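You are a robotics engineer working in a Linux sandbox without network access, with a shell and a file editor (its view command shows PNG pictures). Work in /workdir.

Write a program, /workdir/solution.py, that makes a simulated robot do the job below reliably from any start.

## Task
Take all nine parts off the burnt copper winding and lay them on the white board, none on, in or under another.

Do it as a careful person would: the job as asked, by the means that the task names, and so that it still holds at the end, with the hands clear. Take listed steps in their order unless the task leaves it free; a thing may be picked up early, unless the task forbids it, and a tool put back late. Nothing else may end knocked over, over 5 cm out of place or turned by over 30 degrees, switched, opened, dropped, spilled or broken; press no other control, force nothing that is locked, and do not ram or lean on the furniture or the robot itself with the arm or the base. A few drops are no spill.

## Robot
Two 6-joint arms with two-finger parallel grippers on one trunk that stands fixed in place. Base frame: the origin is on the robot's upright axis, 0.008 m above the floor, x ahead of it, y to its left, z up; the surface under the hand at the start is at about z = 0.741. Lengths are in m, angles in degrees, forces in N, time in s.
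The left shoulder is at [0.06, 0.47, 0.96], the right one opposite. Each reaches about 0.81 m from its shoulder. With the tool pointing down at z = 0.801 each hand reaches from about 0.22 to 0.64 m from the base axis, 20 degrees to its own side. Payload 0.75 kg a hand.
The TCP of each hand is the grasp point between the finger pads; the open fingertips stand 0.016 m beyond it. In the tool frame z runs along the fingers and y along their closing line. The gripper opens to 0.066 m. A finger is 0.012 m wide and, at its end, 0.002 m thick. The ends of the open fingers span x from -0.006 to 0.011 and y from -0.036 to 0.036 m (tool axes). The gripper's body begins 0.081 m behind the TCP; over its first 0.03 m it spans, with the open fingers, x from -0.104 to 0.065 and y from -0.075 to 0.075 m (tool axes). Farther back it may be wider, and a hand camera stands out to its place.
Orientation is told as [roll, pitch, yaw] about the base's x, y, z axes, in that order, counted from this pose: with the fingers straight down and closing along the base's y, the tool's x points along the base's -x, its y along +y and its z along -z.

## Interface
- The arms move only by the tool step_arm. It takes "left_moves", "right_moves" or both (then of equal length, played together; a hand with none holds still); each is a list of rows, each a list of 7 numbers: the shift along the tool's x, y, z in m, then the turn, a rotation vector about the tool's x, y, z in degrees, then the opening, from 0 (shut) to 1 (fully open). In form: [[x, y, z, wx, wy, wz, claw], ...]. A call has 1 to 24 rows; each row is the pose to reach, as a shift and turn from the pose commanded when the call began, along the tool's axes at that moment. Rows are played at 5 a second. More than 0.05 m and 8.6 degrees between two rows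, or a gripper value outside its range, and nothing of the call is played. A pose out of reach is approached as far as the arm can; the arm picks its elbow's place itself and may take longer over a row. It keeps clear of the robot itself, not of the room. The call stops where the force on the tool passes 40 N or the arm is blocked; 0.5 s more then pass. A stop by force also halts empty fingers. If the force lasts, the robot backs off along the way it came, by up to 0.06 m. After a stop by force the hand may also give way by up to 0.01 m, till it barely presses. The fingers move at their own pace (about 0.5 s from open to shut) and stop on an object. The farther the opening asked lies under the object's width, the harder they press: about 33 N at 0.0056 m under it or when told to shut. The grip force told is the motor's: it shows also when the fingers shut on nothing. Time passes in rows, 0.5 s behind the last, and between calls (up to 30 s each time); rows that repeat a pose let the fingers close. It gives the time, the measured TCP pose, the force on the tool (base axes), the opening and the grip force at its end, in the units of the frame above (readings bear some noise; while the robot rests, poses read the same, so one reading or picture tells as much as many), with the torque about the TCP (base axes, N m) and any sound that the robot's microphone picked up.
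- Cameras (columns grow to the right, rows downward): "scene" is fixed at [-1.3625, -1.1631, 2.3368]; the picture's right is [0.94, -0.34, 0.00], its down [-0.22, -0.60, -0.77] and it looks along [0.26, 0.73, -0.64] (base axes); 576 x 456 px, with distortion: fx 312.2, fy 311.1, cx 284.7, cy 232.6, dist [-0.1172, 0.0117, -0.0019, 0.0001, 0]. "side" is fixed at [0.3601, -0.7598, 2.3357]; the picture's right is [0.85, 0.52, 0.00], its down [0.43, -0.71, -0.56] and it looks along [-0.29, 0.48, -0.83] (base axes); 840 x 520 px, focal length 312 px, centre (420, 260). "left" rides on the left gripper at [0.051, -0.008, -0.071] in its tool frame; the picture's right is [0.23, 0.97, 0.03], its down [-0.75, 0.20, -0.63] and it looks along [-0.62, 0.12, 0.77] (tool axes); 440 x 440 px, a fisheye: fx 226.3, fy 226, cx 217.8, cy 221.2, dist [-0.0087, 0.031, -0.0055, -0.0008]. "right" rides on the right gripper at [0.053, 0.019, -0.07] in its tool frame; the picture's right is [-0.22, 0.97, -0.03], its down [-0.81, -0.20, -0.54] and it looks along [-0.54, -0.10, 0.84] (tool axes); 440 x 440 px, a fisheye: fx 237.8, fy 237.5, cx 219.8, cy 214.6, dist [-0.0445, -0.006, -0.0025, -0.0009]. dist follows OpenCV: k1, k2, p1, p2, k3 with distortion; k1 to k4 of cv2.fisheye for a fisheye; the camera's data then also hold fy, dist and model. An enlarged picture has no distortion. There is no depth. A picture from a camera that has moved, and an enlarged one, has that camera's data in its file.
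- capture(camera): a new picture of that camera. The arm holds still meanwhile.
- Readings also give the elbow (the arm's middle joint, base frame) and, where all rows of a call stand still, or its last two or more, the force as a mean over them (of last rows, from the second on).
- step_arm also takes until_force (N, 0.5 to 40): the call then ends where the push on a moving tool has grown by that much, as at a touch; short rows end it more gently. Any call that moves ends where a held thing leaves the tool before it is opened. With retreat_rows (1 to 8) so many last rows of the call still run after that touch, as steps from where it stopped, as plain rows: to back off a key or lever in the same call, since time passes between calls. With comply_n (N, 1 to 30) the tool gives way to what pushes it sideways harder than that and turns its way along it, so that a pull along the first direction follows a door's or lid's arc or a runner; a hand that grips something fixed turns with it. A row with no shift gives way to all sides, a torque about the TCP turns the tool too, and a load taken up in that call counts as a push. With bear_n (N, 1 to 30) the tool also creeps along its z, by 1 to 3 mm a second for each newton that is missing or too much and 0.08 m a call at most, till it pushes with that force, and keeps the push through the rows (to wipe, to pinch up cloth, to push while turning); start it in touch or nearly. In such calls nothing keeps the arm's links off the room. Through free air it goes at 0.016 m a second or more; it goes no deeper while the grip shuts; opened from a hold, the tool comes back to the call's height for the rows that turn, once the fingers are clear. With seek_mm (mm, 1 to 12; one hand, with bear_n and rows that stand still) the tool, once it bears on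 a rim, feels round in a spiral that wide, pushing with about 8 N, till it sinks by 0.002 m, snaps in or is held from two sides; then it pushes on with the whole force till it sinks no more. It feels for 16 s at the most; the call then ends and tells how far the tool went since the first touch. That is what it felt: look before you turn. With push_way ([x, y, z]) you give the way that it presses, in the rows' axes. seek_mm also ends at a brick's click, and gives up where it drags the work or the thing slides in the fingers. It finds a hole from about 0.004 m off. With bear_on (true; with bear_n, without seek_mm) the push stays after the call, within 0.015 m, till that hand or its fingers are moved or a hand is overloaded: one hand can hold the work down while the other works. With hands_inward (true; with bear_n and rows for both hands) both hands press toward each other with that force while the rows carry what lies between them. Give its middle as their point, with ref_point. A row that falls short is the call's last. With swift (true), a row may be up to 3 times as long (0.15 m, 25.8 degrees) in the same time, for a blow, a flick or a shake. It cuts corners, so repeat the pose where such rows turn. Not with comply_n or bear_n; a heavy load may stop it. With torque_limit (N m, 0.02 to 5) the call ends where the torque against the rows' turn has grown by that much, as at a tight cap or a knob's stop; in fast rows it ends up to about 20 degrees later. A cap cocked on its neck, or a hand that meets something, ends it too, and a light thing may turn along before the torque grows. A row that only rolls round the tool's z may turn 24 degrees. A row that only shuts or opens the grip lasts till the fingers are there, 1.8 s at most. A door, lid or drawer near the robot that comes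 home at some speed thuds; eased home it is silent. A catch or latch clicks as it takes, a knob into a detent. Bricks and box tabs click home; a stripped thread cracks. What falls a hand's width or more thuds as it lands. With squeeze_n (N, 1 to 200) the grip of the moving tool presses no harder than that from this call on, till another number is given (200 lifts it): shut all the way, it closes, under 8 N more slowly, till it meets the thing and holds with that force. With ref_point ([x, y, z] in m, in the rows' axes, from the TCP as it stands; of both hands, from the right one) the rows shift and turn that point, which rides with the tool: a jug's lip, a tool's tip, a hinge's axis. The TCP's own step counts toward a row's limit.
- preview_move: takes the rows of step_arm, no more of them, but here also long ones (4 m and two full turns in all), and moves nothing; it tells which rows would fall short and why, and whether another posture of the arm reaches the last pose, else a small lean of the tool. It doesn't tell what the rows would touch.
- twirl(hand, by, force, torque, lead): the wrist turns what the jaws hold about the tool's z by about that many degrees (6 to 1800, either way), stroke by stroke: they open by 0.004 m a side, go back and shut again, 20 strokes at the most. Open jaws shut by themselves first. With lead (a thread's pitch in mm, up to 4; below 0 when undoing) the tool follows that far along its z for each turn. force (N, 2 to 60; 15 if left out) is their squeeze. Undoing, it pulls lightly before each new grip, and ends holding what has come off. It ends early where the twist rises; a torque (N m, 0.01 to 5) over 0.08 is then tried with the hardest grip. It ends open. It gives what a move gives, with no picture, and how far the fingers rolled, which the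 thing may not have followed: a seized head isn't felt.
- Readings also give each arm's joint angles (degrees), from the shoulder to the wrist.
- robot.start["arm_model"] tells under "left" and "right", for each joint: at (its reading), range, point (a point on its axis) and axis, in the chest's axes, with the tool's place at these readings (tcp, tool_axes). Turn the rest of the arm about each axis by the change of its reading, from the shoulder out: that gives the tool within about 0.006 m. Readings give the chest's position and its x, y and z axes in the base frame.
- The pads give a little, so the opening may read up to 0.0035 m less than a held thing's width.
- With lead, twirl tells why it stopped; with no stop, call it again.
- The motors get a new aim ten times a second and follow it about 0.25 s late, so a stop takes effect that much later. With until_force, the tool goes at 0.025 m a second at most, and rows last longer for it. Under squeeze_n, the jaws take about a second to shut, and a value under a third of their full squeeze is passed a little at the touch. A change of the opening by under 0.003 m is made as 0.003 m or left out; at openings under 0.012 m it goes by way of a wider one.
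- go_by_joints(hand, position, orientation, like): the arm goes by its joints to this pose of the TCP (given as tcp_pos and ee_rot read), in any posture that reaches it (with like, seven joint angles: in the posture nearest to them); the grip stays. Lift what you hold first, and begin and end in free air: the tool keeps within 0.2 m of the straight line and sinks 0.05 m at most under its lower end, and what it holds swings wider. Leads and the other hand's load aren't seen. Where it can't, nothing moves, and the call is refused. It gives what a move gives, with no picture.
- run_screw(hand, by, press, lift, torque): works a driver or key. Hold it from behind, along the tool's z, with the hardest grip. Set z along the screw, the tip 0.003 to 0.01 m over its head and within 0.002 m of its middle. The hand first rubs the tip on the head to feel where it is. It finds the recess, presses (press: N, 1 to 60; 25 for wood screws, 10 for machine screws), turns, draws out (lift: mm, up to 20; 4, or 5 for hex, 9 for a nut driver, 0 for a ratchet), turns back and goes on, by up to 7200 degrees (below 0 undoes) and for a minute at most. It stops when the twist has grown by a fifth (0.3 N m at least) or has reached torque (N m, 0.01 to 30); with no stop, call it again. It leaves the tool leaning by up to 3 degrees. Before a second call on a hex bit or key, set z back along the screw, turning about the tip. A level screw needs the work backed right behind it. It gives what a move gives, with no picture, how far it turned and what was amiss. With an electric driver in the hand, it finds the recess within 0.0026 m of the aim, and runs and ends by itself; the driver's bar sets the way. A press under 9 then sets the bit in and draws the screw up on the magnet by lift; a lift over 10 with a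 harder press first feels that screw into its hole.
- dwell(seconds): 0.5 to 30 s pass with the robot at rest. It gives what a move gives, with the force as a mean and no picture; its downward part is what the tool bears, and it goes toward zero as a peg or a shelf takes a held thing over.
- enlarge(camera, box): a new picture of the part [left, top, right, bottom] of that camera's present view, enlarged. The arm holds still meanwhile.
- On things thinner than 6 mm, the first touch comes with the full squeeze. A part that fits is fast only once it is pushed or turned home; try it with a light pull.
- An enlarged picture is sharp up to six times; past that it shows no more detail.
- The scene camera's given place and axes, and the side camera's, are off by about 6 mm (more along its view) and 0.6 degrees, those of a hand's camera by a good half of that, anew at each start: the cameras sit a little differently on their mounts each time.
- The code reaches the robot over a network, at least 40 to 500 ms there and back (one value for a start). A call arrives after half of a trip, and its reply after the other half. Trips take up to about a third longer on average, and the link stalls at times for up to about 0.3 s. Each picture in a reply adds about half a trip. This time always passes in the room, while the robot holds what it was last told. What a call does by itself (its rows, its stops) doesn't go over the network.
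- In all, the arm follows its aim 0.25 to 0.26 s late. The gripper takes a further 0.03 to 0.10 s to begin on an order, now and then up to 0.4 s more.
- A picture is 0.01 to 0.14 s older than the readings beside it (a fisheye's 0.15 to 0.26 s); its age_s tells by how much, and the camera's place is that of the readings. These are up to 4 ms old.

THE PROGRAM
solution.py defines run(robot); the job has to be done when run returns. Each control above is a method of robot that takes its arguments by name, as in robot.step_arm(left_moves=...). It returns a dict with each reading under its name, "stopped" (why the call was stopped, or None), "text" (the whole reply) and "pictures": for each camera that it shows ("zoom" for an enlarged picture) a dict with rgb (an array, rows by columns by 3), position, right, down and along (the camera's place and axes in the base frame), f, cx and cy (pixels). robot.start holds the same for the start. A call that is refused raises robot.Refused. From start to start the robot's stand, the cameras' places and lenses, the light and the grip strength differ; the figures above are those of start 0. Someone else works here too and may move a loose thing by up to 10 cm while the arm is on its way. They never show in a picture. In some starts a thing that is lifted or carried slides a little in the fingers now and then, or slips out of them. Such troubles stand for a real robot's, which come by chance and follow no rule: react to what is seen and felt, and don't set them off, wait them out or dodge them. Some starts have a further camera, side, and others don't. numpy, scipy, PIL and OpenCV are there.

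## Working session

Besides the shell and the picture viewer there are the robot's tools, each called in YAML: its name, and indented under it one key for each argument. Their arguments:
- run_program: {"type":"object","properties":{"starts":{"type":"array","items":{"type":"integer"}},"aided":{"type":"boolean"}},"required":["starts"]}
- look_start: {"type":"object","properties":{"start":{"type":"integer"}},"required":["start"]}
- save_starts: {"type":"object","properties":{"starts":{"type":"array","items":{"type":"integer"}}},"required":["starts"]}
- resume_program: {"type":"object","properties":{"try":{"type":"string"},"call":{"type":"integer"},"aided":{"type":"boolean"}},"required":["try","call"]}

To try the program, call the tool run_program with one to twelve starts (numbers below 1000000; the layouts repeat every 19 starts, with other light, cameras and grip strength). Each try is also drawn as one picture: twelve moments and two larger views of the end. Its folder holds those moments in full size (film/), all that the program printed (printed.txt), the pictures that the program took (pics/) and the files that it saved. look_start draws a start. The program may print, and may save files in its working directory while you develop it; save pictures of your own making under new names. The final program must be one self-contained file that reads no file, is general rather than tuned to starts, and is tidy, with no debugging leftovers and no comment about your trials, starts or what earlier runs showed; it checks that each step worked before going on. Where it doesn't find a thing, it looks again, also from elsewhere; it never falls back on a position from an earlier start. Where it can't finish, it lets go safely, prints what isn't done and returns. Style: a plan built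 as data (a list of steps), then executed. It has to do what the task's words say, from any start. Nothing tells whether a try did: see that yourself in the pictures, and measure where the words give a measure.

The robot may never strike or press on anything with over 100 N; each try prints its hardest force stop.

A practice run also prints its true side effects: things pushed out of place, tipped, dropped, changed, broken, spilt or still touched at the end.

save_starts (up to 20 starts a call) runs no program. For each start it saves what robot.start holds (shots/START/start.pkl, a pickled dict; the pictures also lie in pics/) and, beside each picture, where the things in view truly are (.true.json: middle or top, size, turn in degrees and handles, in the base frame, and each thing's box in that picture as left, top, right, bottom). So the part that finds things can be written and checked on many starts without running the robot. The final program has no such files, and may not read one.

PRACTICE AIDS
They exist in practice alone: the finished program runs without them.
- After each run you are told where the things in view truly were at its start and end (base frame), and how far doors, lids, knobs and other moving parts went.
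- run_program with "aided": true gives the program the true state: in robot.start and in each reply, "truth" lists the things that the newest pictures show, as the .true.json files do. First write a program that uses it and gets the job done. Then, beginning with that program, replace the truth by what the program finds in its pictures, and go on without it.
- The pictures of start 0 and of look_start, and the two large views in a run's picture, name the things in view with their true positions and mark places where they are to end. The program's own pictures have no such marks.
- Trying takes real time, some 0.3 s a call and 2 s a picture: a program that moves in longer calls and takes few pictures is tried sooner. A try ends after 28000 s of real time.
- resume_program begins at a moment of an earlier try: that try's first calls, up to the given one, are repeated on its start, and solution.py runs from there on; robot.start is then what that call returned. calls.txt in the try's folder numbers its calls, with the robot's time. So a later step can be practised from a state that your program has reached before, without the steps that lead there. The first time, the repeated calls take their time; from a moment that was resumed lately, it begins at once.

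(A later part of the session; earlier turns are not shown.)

```bash
cd /workdir && cat src/i_steps.py; cat final.sh build.sh dev/e.py
```

```text
# ---------------------------------------------------------------- moving and looking

KEPT_VIEWS = 12  # so many of the first pictures and of the latest ones stay in the calibration
# Where the left hand looks at first, and then if that was not enough; the right one mirrors it.
SEARCH_ROUNDS = [[(0.42, 0.25), (0.42, 0.12), (0.42, 0.0)], [(0.5, 0.16), (0.34, 0.16)], [(0.42, 0.42), (0.42, -0.1)]]


def go(bench, arm, joints):
    """Takes an arm to these joints, once the other one is out of the way."""
    for mover, goal in [(other, PARKED) for other in bench.arms if other is not arm] + [(arm, joints)]:
        if np.abs(goal - mover.aim).max() > 0.01:
            mover.travel(route(bench, mover, goal), pace=0.7 if mover.hold else 1.0)


def slide(bench, arm, tools):
    arm.follow(bench.joints(arm, tools))


def photograph(arm):
    return View(arm, arm.robot.capture(camera=arm.side)["pictures"][arm.side])


def look(bench, arm):
    """Takes a picture, refines the calibration by it and checks the loose coils against it."""
    view = photograph(arm)
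    view.mask_hand(bench.mount(arm, bench.state), 4)
    del bench.views[KEPT_VIEWS:-KEPT_VIEWS]
    view.aligned = bench.align([view], bench.found)
    view.copper = copper_depth(bench, view)
    if arm.hold:
        arm.hold.coil.last_pose = bench.tool(arm) @ nudge(view.play) @ inverse(arm.hold.grip)
    for coil in bench.coils:
        if coil.state == "lost":
            coil.views.append(view)
    track(bench, view)
    return view


def look_at(bench, target, distance, earlier, arm=None):
    """Looks at a point from a new side, with the nearer hand unless one is named or busy."""
    arm = arm or min(bench.arms, key=lambda arm: (not arm.hold, np.linalg.norm(target - arm.shoulder)))
    if not arm.hold:
        arm.opening = FULL_OPENING
    go(bench, arm, viewpoint(bench, arm, target, distance, earlier))
    return look(bench, arm)


def seek(bench, coil):
    """Looks for a lost coil: where it was last thought to be, and in between over the board and the stator."""
    stator, board = place(bench.stator), place(bench.board)
    around = [(point, 0.28) for point in stator + polar(0.15, np.arange(0, 360, 90), -0.08)]
    elsewhere = dict(zip(range(3, 20, 2), [(board, 0.36), (stator, 0.2), *around, (board, 0.3)]))
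    while coil.state == "lost" and len(coil.views) <= max(elsewhere) + 1:
        last = np.minimum(coil.points.mean(0), (np.inf, np.inf, stator[2]))
        look_at(bench, *elsewhere.get(len(coil.views), (last, 0.24)), coil.views)
        if len(coil.views) > 1:
            locate(bench, coil)


def seek_lost(bench):
    for coil in bench.coils:
        seek(bench, coil)


# ---------------------------------------------------------------- handling a coil

def grips_wire(arm, coil):
    return 2 * MM < arm.width < 3 * coil.radius


def moved_since(bench, view):
    return [coil for coil in bench.coils if coil.state == "lost" and coil.views == [view]]


def pick(bench, coil):
    """Grips a coil and lifts it clear; gives the arm that holds it."""
    coil.tries += 1
    arm, hold = plan_transfer(bench, coil)
    arm.opening = GRIP_OPENING
    go(bench, arm, bench.joints(arm, coil.pose @ hold.grip @ shift(z=-STAND_OFF)))
    view = look(bench, arm)
    if coil.state == "lying":
        confirm(bench, coil, [view], 0.3)
    moved = moved_since(bench, view)
    if moved:
        raise Trouble(f"{moved[0]} is no longer where it was")

    tool = coil.pose @ hold.grip @ inverse(nudge(view.play))
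    slide(bench, arm, tool @ shift(z=-MM * np.array([42, 33, 27, 25])))
    arm.settle(tolerance=2 * MM)
    height = lift_height(bench, coil)
    speeds = np.r_[np.full(11, 4), np.full(20, 10)] if coil.state == "seated" else np.r_[3, 6, np.full(25, 10)]
    rises = MM * np.cumsum(speeds)
    # Until the coil has come up, the grip counts as failed and the coil as disturbed.
    coil.failed_grips.append((arm.side, hold.grip))
    coil.lose()
    slide(bench, arm, tool @ shift(z=-MM * np.array([19, 12, 6, 2, 0])))
    arm.settle(tolerance=1.5 * MM)
    if arm.pressing:
        tool = shift(z=max(arm.held_up, 0) + MM) @ tool
        slide(bench, arm, tool[None])
    arm.set_opening(0)
    if not grips_wire(arm, coil):
        raise Trouble(f"the fingers shut to {arm.width / MM:.0f} mm, which is not the wire of {coil}")

    coil.state, arm.hold = "held", hold
    try:
        slide(bench, arm, shift(z=np.r_[rises[rises < height], height]) @ tool)
        if not grips_wire(arm, coil) or place(bench.tool(arm))[2] < place(tool)[2] + height - 0.018:
            raise Trouble(f"{coil} has not come up with the hand")
    finally:
        coil.drawn |= place(bench.tool(arm))[2] > place(coil.seat @ hold.grip)[2] + 0.9 * LEG_DEPTH * bench.scale
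    coil.failed_grips = []
    return arm


def hover(bench, arm):
    """Brings the held coil over a place that a new picture shows to be free; gives the way down."""
    hold, coil = arm.hold, arm.hold.coil
    for _ in range(4):
        laying = plan_laying(bench, arm, hold, places(bench, coil, hold.close))
        laying = laying or plan_laying(bench, arm, hold, places(bench, coil, not hold.close))
        if not laying:
            raise Trouble(f"no free place for {coil} is in reach")
        go(bench, arm, bench.joints(arm, laying.path[0]))
        view = look(bench, arm)
        if not grips_wire(arm, coil):
            raise Trouble(f"{coil} has slipped out of the fingers")
        if moved_since(bench, view):
            seek_lost(bench)
        elif not hold.hanging and hangs(bench, hold, view):
            hold.hanging = True
        else:
            return laying._replace(path=laying.path @ inverse(nudge(view.play)))
    raise Trouble("the coils on the board keep moving")


def lower(bench, arm, tools, slack):
    slide(bench, arm, tools)
    if arm.held_up > slack:
        raise Trouble(f"{arm.hold.coil} has touched down early")


def lay(bench, arm):
    """Lays the held coil on a free place of the board and draws the hand back. If it touches down early,
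    it counts as hanging at the next try; if it then does so again, it is let go where it stands."""
    hold, laying = arm.hold, hover(bench, arm)
    try:
        lower(bench, arm, laying.path[:4], 5 * MM)
        arm.settle(tolerance=2.5 * MM)
        lower(bench, arm, laying.path[4:], 18 * MM)
    except Trouble:
        if hold.hanging:
            arm.relax()
            let_go(bench, arm)
        hold.hanging = True
        raise
    let_go(bench, arm)
    hold.coil.last_pose = laying.pose
    slide(bench, arm, laying.path[-1] @ shift(z=-STAND_OFF * np.array([0.08, 0.2, 0.4, 0.7, 1])))


def let_go(bench, arm):
    """Opens the fingers; the coil counts as lost until it is seen again."""
    coil = arm.hold.coil
    coil.last_pose, arm.hold = bench.tool(arm) @ inverse(arm.hold.grip), None
    coil.lose()
    arm.set_opening(RELEASE_OPENING)


def put_down(bench, arm):
    """The last resort: lowers the held coil onto whatever is beneath it, and lets go there."""
    tools = shift(z=-np.arange(0, 0.35, 0.008)) @ bench.tool(arm)
    joints = bench.joints(arm, tools)
    free = np.isfinite(arm.strain(joints)) & (room(bench, arm, joints, RELEASE_OPENING) > 0)
    free &= coil_room(bench, arm.hold.coil, tools @ inverse(arm.hold.grip)) > 0
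    try:
        slide(bench, arm, tools[:max(free.argmin(), 1)])
    finally:
        arm.relax()
        let_go(bench, arm)
    draw_back(bench, arm)


def draw_back(bench, arm):
    """Takes a hand that is close to something into free air: backward, upward or in between."""
    if travel_room(bench, arm, arm.read_joints) < 0.015:
        tool, steps = bench.tool(arm), STAND_OFF * np.linspace(0.1, 1, 6)[:, None]
        ways = [frame(origin=steps * unit(share * Z - (1 - share) * tool[:3, 2])) @ tool for share in (0, 0.5, 1)]
        freest = max(ways, key=lambda way: travel_room(bench, arm, bench.joints(arm, way)).clip(None, 0).sum())
        slide(bench, arm, freest)


def move(bench, coil):
    """Brings a coil onto the board, or on it up to the others, and sees where it has come to lie."""
    lay(bench, pick(bench, coil))
    seek_lost(bench)


def catch_up(bench):
    """Finishes what a trouble has left open: a coil that is still held, or one that is lost."""
    for arm in bench.arms:
        if arm.hold:
            (lay if arm.hold.setbacks < 3 else put_down)(bench, arm)
    seek_lost(bench)


def recover(bench):
    """After a trouble: notes a coil that has left the fingers, and draws the hands back into free air."""
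    for arm in bench.arms:
        try:
            if travel_room(bench, arm, arm.read_joints) < 0.015:
                arm.relax()
            if arm.hold:
                arm.hold.setbacks += 1
                if not (grips_wire(arm, arm.hold.coil) and arm.hold.coil.drawn):
                    let_go(bench, arm)
            elif arm.opening < RELEASE_OPENING:
                arm.set_opening(min(max(arm.width + 0.01, RELEASE_OPENING), FULL_OPENING))
            draw_back(bench, arm)
        except Trouble as trouble:
            print(f"Drawing the {arm.side} hand back: {trouble}.")


# ---------------------------------------------------------------- the steps

def find_work(bench):
    """Looks over the bench with both hands until the stator and the board are recognised."""
    views = []
    for spots in SEARCH_ROUNDS:
        for arm, (x, y) in product(bench.arms, spots):
            target = np.array([x, y * np.sign(arm.shoulder[1]), bench.state[TABLE]])
            go(bench, arm, viewpoint(bench, arm, target, 0.44, views))
            views.append(photograph(arm))
        if recognise(bench, views):
            return
        bench.forget()
    raise Trouble("the stator and the board are not both to be seen")


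def measure_work(bench, arm):
    """Views the stator and the board from several sides, which also calibrates this arm."""
    sights = 2 * [(place(bench.stator), 0.22), ((place(bench.stator) + 2 * place(bench.board)) / 3, 0.3)]
    views = [look_at(bench, *sight, bench.views[-3:], arm) for sight in sights]
    if sum(view.aligned for view in views) < len(views) / 2:
        raise Trouble("the close pictures do not agree with the first ones")


def take_off(bench, coil):
    """Pulls a coil out of the stator and lays it on a roomy part of the board."""
    catch_up(bench)
    if coil.state == "seated":
        if any(other.state == "seated" and other.bridges(coil) for other in bench.coils):
            raise Trouble("an upper coil still lies across it")
        move(bench, coil)


def in_the_way(bench, coil):
    """Whether a lying coil takes up room that the next one needs, and has a better place to go to."""
    if coil.tries > 3 or all(other.drawn for other in bench.coils):
        return False
    return crowding(bench, coil.outline(coil.pose)) > np.min(places(bench, coil, True)[1], initial=np.inf) + 1.5


def tidy(bench):
    """Moves coils until all the loose ones lie well and leave room for the next."""
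    catch_up(bench)
    for _ in range(6):
        amiss = [coil for coil in bench.coils if coil.loose and not lies_well(bench, coil)]
        amiss = amiss or [coil for coil in bench.coils if coil.loose and in_the_way(bench, coil)]
        if not amiss:
            return
        move(bench, min(amiss, key=lambda coil: coil.tries - 2 * (coil.state == "astray")))
    raise Trouble("the coils do not yet lie well")


def check_board(bench):
    """Sees every coil on the board once more, and puts right what is amiss."""
    catch_up(bench)
    views = []
    for _ in range(3):
        views.append(look_at(bench, place(bench.board), 0.34, views))
    for coil in bench.coils:
        if coil.state == "lying":
            confirm(bench, coil, views, 0.6)
        elif coil.state != "seated":
            coil.lose()
    if not all(lies_well(bench, coil) for coil in bench.coils):
        for coil in bench.coils:
            take_off(bench, coil)
            tidy(bench)
        raise Trouble("not all coils were seen to lie well, so the board needs another look")


def free_hands(bench):
    """Leaves both hands empty and in free air."""
    for arm in bench.arms:
        (put_down if arm.hold else draw_back)(bench, arm)


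Step = namedtuple("Step", "aim action arguments tries vital", defaults=((), 5, False))


def make_plan(bench):
    plan = [Step("find the stator and the board", find_work, tries=2, vital=True)]
    plan += [Step(f"measure them with the {arm.side} hand", measure_work, (arm,), 2, True) for arm in bench.arms[::-1]]
    for coil in bench.coils:
        plan += [Step(f"take off {coil}", take_off, (coil,)), Step("tidy the board", tidy)]
    return plan + [Step("check the board", check_board, tries=6), Step("free the hands", free_hands)]


def carry_out(bench, step):
    for _ in range(step.tries):
        try:
            step.action(bench, *step.arguments)
            return True
        except Trouble as trouble:
            print(f"While trying to {step.aim}: {trouble}.")
            recover(bench)
    return False


def run(robot):
    bench = Bench(robot)
    for step in make_plan(bench):
        if not carry_out(bench, step):
            print(f"Could not {step.aim}.")
            if step.vital:
                break
    undone = [coil for coil in bench.coils if not lies_well(bench, coil)]
    for coil in undone:
        print(f"Not done: {coil} does not lie free on the board (it is {coil.state}).")
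    if not undone:
        print("All nine coils lie apart on the board.")
#!/bin/bash
cd /workdir
cat src/[a-z]_*.py | grep -v '^ *trace(' | python -c "
import sys,re
open('solution.py','w').write(re.sub(r'\n{4,}','\n\n\n',sys.stdin.read()).rstrip()+'\n')"
python -c "import solution" && wc -l solution.py
#!/bin/bash
cd /workdir
cat src/[a-z]_*.py dev/wrap.py $1 > solution.py
python -c "import ast;ast.parse(open('solution.py').read())" && python -c "import solution" && wc -l solution.py
def sub(f,a,b):
    p=f'/workdir/src/{f}.py';s=open(p).read();assert s.count(a)==1,(f,a,s.count(a));open(p,'w').write(s.replace(a,b))
```

```bash
cd /workdir && cat src/a_geometry.py src/b_shapes.py src/c_arm.py
```

```text
"""Pull the nine burnt coils out of a motor's stator and lay them apart on the white board.

The hand cameras find the stator and the board, and calibrate the arms against them. Each coil is
gripped by its head, drawn straight out of its slots (the upper layer first) and laid flat on a roomy
part of the board. From there it is moved into a close pack, which keeps room for the next one.

Lengths are in metres, angles in degrees, and poses are 4 x 4 matrices (or stacks of them).
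"""
from collections import namedtuple
from dataclasses import dataclass, replace
from itertools import product

import cv2
import numpy as np
from scipy.interpolate import PchipInterpolator
from scipy.spatial import cKDTree
from scipy.spatial.transform import Rotation

MM = 0.001
X, Y, Z = np.eye(3)
RANDOM = np.random.default_rng(0)


class Trouble(Exception):
    """A step has not worked; the text says what was seen or felt."""


# ---------------------------------------------------------------- geometry

def unit(v):
    return v / (np.linalg.norm(v, axis=-1, keepdims=True) + 1e-12)


def frame(axes=np.eye(3), origin=np.zeros(3)):
    axes, origin = np.asarray(axes), np.asarray(origin)
    pose = np.zeros(np.broadcast_shapes(axes.shape[:-2], origin.shape[:-1]) + (4, 4))
    pose[..., :3, :3], pose[..., :3, 3], pose[..., 3, 3] = axes, origin, 1
    return pose


def shift(x=0.0, y=0.0, z=0.0):
    return frame(origin=np.stack(np.broadcast_arrays(x, y, z), -1))


def rotation(vector):
    matrix = Rotation.from_rotvec(np.reshape(vector, (-1, 3)), degrees=True).as_matrix()
    return frame(matrix.reshape(np.shape(vector)[:-1] + (3, 3)))


def turn(axis, angle):
    return rotation(np.asarray(angle, float)[..., None] * axis)


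def nudge(six):
    """The pose that shifts by the first three numbers and turns by the last three."""
    return frame(origin=six[..., :3]) @ rotation(six[..., 3:])


def about(point, motion):
    return frame(origin=point) @ motion @ frame(origin=-point)


def inverse(pose):
    axes = np.swapaxes(pose[..., :3, :3], -1, -2)
    return frame(axes, -(axes @ pose[..., :3, 3:])[..., 0])


def place(pose):
    return pose[..., :3, 3]


def carry(pose, points):
    return points @ np.swapaxes(pose[..., :3, :3], -1, -2) + pose[..., None, :3, 3]


def between(a, b):
    """Shift and rotation vector from pose a to pose b, in a's axes."""
    step = inverse(a) @ b
    return place(step), Rotation.from_matrix(step[..., :3, :3]).as_rotvec(degrees=True)


def heading(y, x):
    return np.degrees(np.arctan2(y, x))


def polar(radius, angle, z=0.0):
    radius, angle, z = np.broadcast_arrays(radius, np.radians(angle), z)
    return np.stack([radius * np.cos(angle), radius * np.sin(angle), z], -1).reshape(-1, 3)


def grid(*axes):
    return [a.ravel() for a in np.meshgrid(*axes, indexing="ij")]


def outside(*excess):
    """Signed distance from a box, given how far a point lies beyond each pair of its faces."""
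    excess = np.stack(np.broadcast_arrays(*excess))
    return np.linalg.norm(np.maximum(excess, 0), axis=0) + np.minimum(excess.max(0), 0)


def lean(tool):
    """How far the fingers point away from straight down."""
    return np.degrees(np.arccos(np.clip(-tool[..., 2, 2], -1, 1)))


DOWN = turn(Y, 180)


# ---------------------------------------------------------------- shapes

FULL_OPENING = 0.066
FINGERTIP = np.array([0.003, 0.0, 0.016])
HALF_TIP = 0.006
# Sections through one finger in the tool frame: z, x from, x to, y from, y to.
FINGER = MM * np.array([(16, -3, 9, 0, 2.5), (-22, -15, 17, 3, 19), (-32, -19, 21, 4, 40),
                        (-81, -25, 22, 4, 42)])
DECK_FRONT, DECK_BELOW_CHEST, DECK_SHADOW = 0.20, 0.14, 0.05

# The stator's proportions, about the middle of its top face; its size is measured at run time.
BORE, SLOT_END, SLOT_HALF, CORE, FINS = 0.0593, 0.0768, 0.0055, 0.0998, 0.123
HEIGHT, PLATE_HALF, PLATE_TOP, CLAMP, CLAMP_TOP = 0.122, 0.1357, -0.1122, 0.103, -0.072
LEG_PLANE, LEG_DEPTH = 0.0655, 0.068
BOARD_SIZE, BOARD_THICKNESS = (0.42, 0.38), 0.009

# Half of a coil's centre line, from a leg's end to the crown: outward, sideways, upward.
UPPER_LINE = [(0, 27.3, -64), (0, 27.3, 0), (0.2, 27.5, 13.3), (0.4, 26.7, 31.6), (2.5, 20.4, 45.8),
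              (4.9, 9.6, 52.4), (6, 0, 53.3)]
LOWER_LINE = [(0, 27.3, -64), (0.5, 27.5, 0), (4.4, 28.9, 9.5), (11, 29.7, 16.7), (20.3, 25, 22.6),
              (25.1, 11.7, 25.7), (25.8, 0, 26)]
WIRE_RADIUS = 0.0058
# How far a coil is tipped when at rest. A lower one on its back may rock onto its bent head.
RESTS = {"upper": (87, -90), "lower": (74, -91, -128)}
# The upper coils bridge the lower ones, so they come first. Angles count from the winding's gap.
SEATS = [("upper", a) for a in (270, 210, 150, 90)] + [("lower", a) for a in (60, 300, 120, 180, 240)]


def centre_line(half, count=61):
    knots = MM * np.array(half + [(u, -v, w) for u, v, w in half[-2::-1]])
    along = np.r_[0, np.cumsum(np.linalg.norm(np.diff(knots, axis=0), axis=1))]
    return PchipInterpolator(along, knots)(np.linspace(0, along[-1], count))


def finger_points(width, heights=(16, 11, 6, 0, -7, -14, -22, -32, -45, -60, -81)):
    """Points on the skin of both fingers at this opening, in the tool frame."""
    points = []
    for z in MM * np.array(heights):
        x0, x1, y0, y1 = (np.interp(-z, -FINGER[:, 0], column) for column in FINGER.T[1:])
        points += product((x0, (x0 + x1) / 2, x1), (y0, y1), (z,))
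    points = np.array(points) + Y * width / 2
    return np.vstack([points, points * (1, -1, 1)])


def hand_balls(width, camera):
    """Balls (x, y, z, radius) that cover the fingers, rail, camera brackets and wrist, with a margin
    that grows from the fingertips back."""
    fingers = finger_points(width)
    rail = [(x, y, -0.096, 0.02) for x in (-0.018, 0.012) for y in np.linspace(-0.05, 0.05, 5)]
    bracket = [(x, y, z, 0.02) for x in (-0.055, -0.09) for y in (-0.012, 0.012) for z in (-0.103, -0.13)]
    stalk = [(*camera, 0.015), (*(camera + (0.02, 0, -0.11)) / 2, 0.012)]
    wrist = [(0, 0, z, 0.036) for z in (-0.125, -0.15, -0.175, -0.2)]
    balls = np.vstack([np.c_[fingers, np.zeros(len(fingers))], rail, bracket, stalk, wrist])
    balls[:, 3] += np.minimum(2 * MM + 0.08 * (FINGERTIP[2] - balls[:, 2]), 0.012)
    return balls


Edges = namedtuple("Edges", "point along bright colour groove")


def edges(*groups):
    """Joins groups of edge points: where, along what, toward the brighter side, weights of red,
    green and blue, and whether it is a dark groove rather than a step."""
    columns = [[np.broadcast_to(value, group[0].shape) for value in group] for group in groups]
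    point, along, bright, colour, groove = (np.vstack(column) for column in zip(*columns))
    return Edges(point, along, bright, colour, groove[:, 0])


def square_edges(half, z, count, outward, colour):
    for angle in (0, 90, 180, 270):
        normal, along = polar(1, angle), polar(1, angle + 90)
        steps = np.linspace(-0.88, 0.88, count)[:, None]
        yield half * (normal + steps * along) + z * Z, along, outward * normal, colour, False


def stator_edges():
    ring = np.arange(0, 360, 3.0)
    groups = [(polar(CORE, ring), polar(1, ring + 90), polar(1, ring), (0, 0.5, 0.5), False)]
    empty, grey = np.array([-52.5, -22.5, -7.5, 7.5, 22.5, 52.5]), (0.4, 0.4, 0.2)
    angle = sum(grid(empty, (-2, 0, 2)))
    groups.append((polar(SLOT_END, angle), polar(1, angle + 90), polar(1, angle), grey, False))
    angle, radius, side = grid(empty, (0.069, 0.073), (-90, 90))
    flank = polar(radius, angle) + polar(SLOT_HALF, angle + side)
    groups.append((flank, polar(1, angle), polar(1, angle + side), grey, False))
    angle, z = grid(np.arange(7.5, 360, 15), -np.arange(0.008, 0.07, 0.012))
    groups.append((polar(BORE, angle, z), Z, polar(1, angle + 90), (0.6, 0.2, 0.2), True))
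    return edges(*groups, *square_edges(PLATE_HALF, PLATE_TOP, 18, 1, (1, 0.3, -0.8)))


def finger_edges(width):
    outline = [((8.8, 3, 14), (16.1, 18.4, -22), X, 16), ((5, 0, 15.9), (-2, 0.4, 15.5), Z, 4),
               ((-2.1, 0.4, 13), (-20.8, 5.4, -40), -X, 16)]
    groups = []
    for side, (a, b, bright, count) in product((1, -1), outline):
        a, b = (MM * np.array([a, b]) + Y * width / 2) * (1, side, 1)
        groups.append((np.linspace(a, b, count), unit(b - a), bright, (0.3, 0.4, 0.3), False))
    return edges(*groups)


STATOR_EDGES = stator_edges()
PLATE_EDGES = np.flatnonzero(STATOR_EDGES.point[:, 2] == PLATE_TOP)
BOARD_EDGES = edges(*square_edges(0.5, 0, 30, -1, (0, 0, 1.5)))


class Coil:
    """One hairpin coil. Its frame has x out of the stator, y along its head and z up its legs."""

    def __init__(self, bench, layer, angle):
        self.bench, self.layer, self.angle = bench, layer, angle
        self.line = centre_line(UPPER_LINE if layer == "upper" else LOWER_LINE)
        self.tangents = unit(np.gradient(self.line, axis=0))
        self.crown = len(self.line) // 2
        self.state = "seated"  # then: held, lying (at rest on the board), astray (in any other pose) or lost
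        self.last_pose = None
        self.drawn = False  # whether its legs have been out of the slots
        self.views, self.failed_grips = [], []  # pictures since it was lost; grips that did not hold
        self.tries = 0  # how often the robot has set out to move it

    def __str__(self):
        return f"the {self.layer} coil from {self.angle} degrees"

    def bridges(self, other):
        return self.layer == "upper" and abs(self.angle - other.angle) == 30

    def lose(self, *views):
        self.last_pose, self.state, self.views = self.pose, "lost", list(views)

    @property
    def loose(self):
        return self.state in ("lying", "astray")

    @property
    def wire(self):
        return self.line * self.bench.scale

    @property
    def radius(self):
        return WIRE_RADIUS * self.bench.scale

    @property
    def seat(self):
        return self.bench.stator @ turn(Z, self.angle) @ shift(x=LEG_PLANE * self.bench.scale)

    @property
    def pose(self):
        return self.seat if self.last_pose is None else self.last_pose

    @property
    def points(self):
        return carry(self.pose, self.wire)

    @property
    def rests(self):
        """Its ways to lie on the plane z = 0, centred on the origin and lengthwise along x."""
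        poses = turn(Y, RESTS[self.layer])
        points = carry(poses, self.wire)
        low, high = points.min(1).T, points.max(1).T
        return shift(-(low[0] + high[0]) / 2, 0, self.radius - low[2]) @ poses

    def outline(self, pose):
        """The corners of the rectangle that it covers when it lies at this pose."""
        foot, crown = self.wire[0] * (1, 0, 1) - self.radius * Z, self.wire[self.crown] + self.radius * Z
        half = (self.wire[:, 1].max() + self.radius) * Y
        return carry(pose, np.array([foot - half, foot + half, crown + half, crown - half]))


def gap(a, b):
    """How far apart rectangles lie, seen from above; below zero they overlap."""
    a, b = np.broadcast_arrays(a[..., :2], b[..., :2])
    axes = unit(np.concatenate([np.diff(r[..., :3, :], axis=-2) for r in (a, b)], -2))
    a, b = (r @ np.swapaxes(axes, -1, -2) for r in (a, b))
    return np.maximum(a.min(-2) - b.max(-2), b.min(-2) - a.max(-2)).max(-1)


# ---------------------------------------------------------------- arms

JOINT_LAG = np.array([0.2, 1.05, 0.45, 0.2, 0.25, 0.27])  # by which friction holds each joint back
JOINT_SAG = np.array([0.0, -0.6, 0.0, 0.0, 0.0, 0.0])
BEARING_FORCE = 11  # newtons upward that the joints' friction alone does not explain
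ROWS_PER_CALL, ROW_SHIFT, ROW_TURN = 24, 0.048, 8.4


def camera_pose(picture):
    axes = np.array([picture["right"], picture["down"], picture["along"]]).T
    return frame(Rotation.from_matrix(axes).as_matrix(), picture["position"])


class Arm:
    """Kinematics and motion of one arm. Its six joints here are: heading, upper arm from upright,
    elbow from straight, forearm roll, wrist bend and tool roll."""

    def __init__(self, robot, side):
        self.robot, self.side, self.reading = robot, side, robot.start
        model = robot.start["arm_model"][side]
        chain = np.array([model["point"][1], model["point"][3], model["point"][5], model["tcp"]])
        self.shoulder = chain[0] + robot.start["chest position"]
        self.lengths = np.linalg.norm(np.diff(chain, axis=0), axis=1)
        upper, fore = unit(np.diff(chain, axis=0))[:2]
        crook = model["at"][3] - np.degrees(np.arccos(upper @ fore))
        ranges = np.delete(model["range"], 2, axis=0) + crook * np.array([[0, 1, -1, 0, 0, 0]]).T
        self.low = np.maximum(ranges[:, 0] + 4, (-100, -40, 17, -120, 14, -168))
        self.high = np.minimum(ranges[:, 1] - 4, (100, 90, 150, 120, 125, 168))
        self.mount = inverse(self.read_pose) @ camera_pose(robot.start["pictures"][side])
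        self.command, self.opening, self.hold = self.read_pose, self.width, None
        self.relax()

    @property
    def read_pose(self):
        axes = Rotation.from_euler("xyz", self.reading[f"{self.side}_ee_rot"], degrees=True).as_matrix()
        return frame(axes, self.reading[f"{self.side}_tcp_pos"]) @ DOWN

    @property
    def read_joints(self):
        return self.joints(self.read_pose)

    @property
    def width(self):
        return self.reading[f"{self.side}_gripper_width"]

    @property
    def held_up(self):
        """How far the tool stays above where it was sent."""
        return place(self.read_pose - self.tool(self.aim))[2]

    @property
    def pressing(self):
        return self.reading[f"{self.side}_ft_force"][2] > BEARING_FORCE

    def links(self, joints):
        """The poses of the elbow and of the tool."""
        q = np.moveaxis(joints, -1, 0)
        upper, fore, hand = (shift(z=length) for length in self.lengths)
        elbow = frame(origin=self.shoulder) @ turn(Z, q[0]) @ turn(Y, q[1]) @ upper @ turn(Y, q[2])
        return elbow, elbow @ fore @ turn(Z, q[3]) @ turn(Y, q[4]) @ turn(Z, q[5]) @ hand

    def tool(self, joints):
        return self.links(joints)[1]

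    def joints(self, tool):
        """The joints for a pose of the tool; out of reach the elbow comes out straight."""
        upper, fore, hand = self.lengths
        x, y, z = np.moveaxis(place(tool) - hand * tool[..., :3, 2] - self.shoulder, -1, 0)
        bend = np.arccos(np.clip((x * x + y * y + z * z - upper ** 2 - fore ** 2) / (2 * upper * fore), -1, 1))
        rise = heading(np.hypot(x, y), z) - heading(fore * np.sin(bend), upper + fore * np.cos(bend))
        wrist = turn(Y, -rise - np.degrees(bend)) @ turn(Z, -heading(y, x)) @ tool
        return np.stack([heading(y, x), rise, np.degrees(bend), heading(wrist[..., 1, 2], wrist[..., 0, 2]),
                         180 - lean(wrist), heading(wrist[..., 2, 1], -wrist[..., 2, 0])], -1)

    def strain(self, joints):
        """A cost that grows toward the joints' limits and is infinite beyond them."""
        margin = np.minimum(joints - self.low, self.high - joints)
        near = np.maximum(1 - margin / (10, 10, 35, 60, 20, 25), 0)
        return np.where((margin < 0).any(-1), np.inf, (near ** 2) @ (1, 1, 3, 2, 2, 1))

    def balls(self, joints, width):
        """Centres and radii of balls that cover the hand and the forearm."""
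        elbow, tool = self.links(joints)
        hand = hand_balls(width, place(self.mount))
        forearm = np.linspace(0, self.lengths[1], 9)[:-1, None] * Z
        centres = np.concatenate([carry(tool, hand[:, :3]), carry(elbow, forearm)], -2)
        return centres, np.r_[hand[:, 3], np.full(len(forearm), 0.05)]

    def relax(self):
        """Lets the next move start from where the arm is, without the corrections gathered so far."""
        self.aim, self.way, self.bias = self.read_joints, np.zeros(6), JOINT_SAG.copy()

    def send(self, poses):
        """Plays the poses as rows, splitting any step that is too long for one."""
        steps = []
        for start, end in zip([self.command, *poses], poses):
            move, spin = between(start, end)
            count = int(max(np.linalg.norm(move) / ROW_SHIFT, np.linalg.norm(spin) / ROW_TURN)) + 1
            steps += [start @ nudge(np.r_[move, spin] * (i + 1) / count) for i in range(count)]
        claw = min(self.opening / FULL_OPENING, 1.0)
        for first in range(0, len(steps), ROWS_PER_CALL):
            part = steps[first:first + ROWS_PER_CALL]
            rows = [np.hstack([*between(self.command, pose), claw]).tolist() for pose in part]
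            try:
                self.reading = self.robot.step_arm(**{f"{self.side}_moves": rows})
            except self.robot.Refused as refusal:
                raise Trouble(f"a move was refused ({refusal})") from refusal
            self.command = part[-1]
            if self.reading["stopped"]:
                self.command = self.read_pose
                self.relax()
                raise Trouble(self.reading["stopped"])

    def follow(self, path):
        """Moves through these joint readings, leading each joint by its friction."""
        commands = []
        for joints in path:
            self.way = np.clip(self.way + (joints - self.aim) / 0.15, -1, 1)
            self.aim = joints
            commands.append(joints + self.bias + JOINT_LAG * self.way)
        self.send(list(self.tool(np.array(commands))))

    def travel(self, corners, pace=1.0):
        """Moves along straight lines in joint space, easing in and out."""
        corners = [self.aim, *corners]
        dense = np.vstack([np.linspace(a, b, 20) for a, b in zip(corners, corners[1:])])
        move, spin = between(self.tool(dense[:-1]), self.tool(dense[1:]))
        rows = np.max([np.linalg.norm(move, axis=1) / 0.04, np.linalg.norm(spin, axis=1) / 7.5,
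                       np.abs(np.diff(dense, axis=0)).max(1) / 12], axis=0) / pace
        done = np.r_[0, np.cumsum(rows)]
        speeds = np.r_[0.3, 0.7, np.ones(max(int(done[-1] - 1), 0)), 0.7, 0.3]
        marks = np.cumsum(speeds) * done[-1] / speeds.sum()
        self.follow(np.stack([np.interp(marks, done, joint) for joint in dense.T], 1))

    def settle(self, tolerance, tries=2):
        """Corrects the command until the tool reads where it was sent, or rests on something."""
        for _ in range(tries):
            move, spin = between(self.read_pose, self.tool(self.aim))
            if self.pressing or np.linalg.norm(move) < tolerance and np.linalg.norm(spin) < 1.2:
                return
            error = np.clip(self.aim - self.read_joints, -3, 3)
            way = np.where(np.abs(error) > 0.15, np.sign(error), self.way)
            self.bias += error - 0.1 * JOINT_LAG * (way - self.way)
            self.way = way
            self.follow([self.aim])

    def set_opening(self, width):
        self.opening = width
        self.follow([self.aim] * 2)
```

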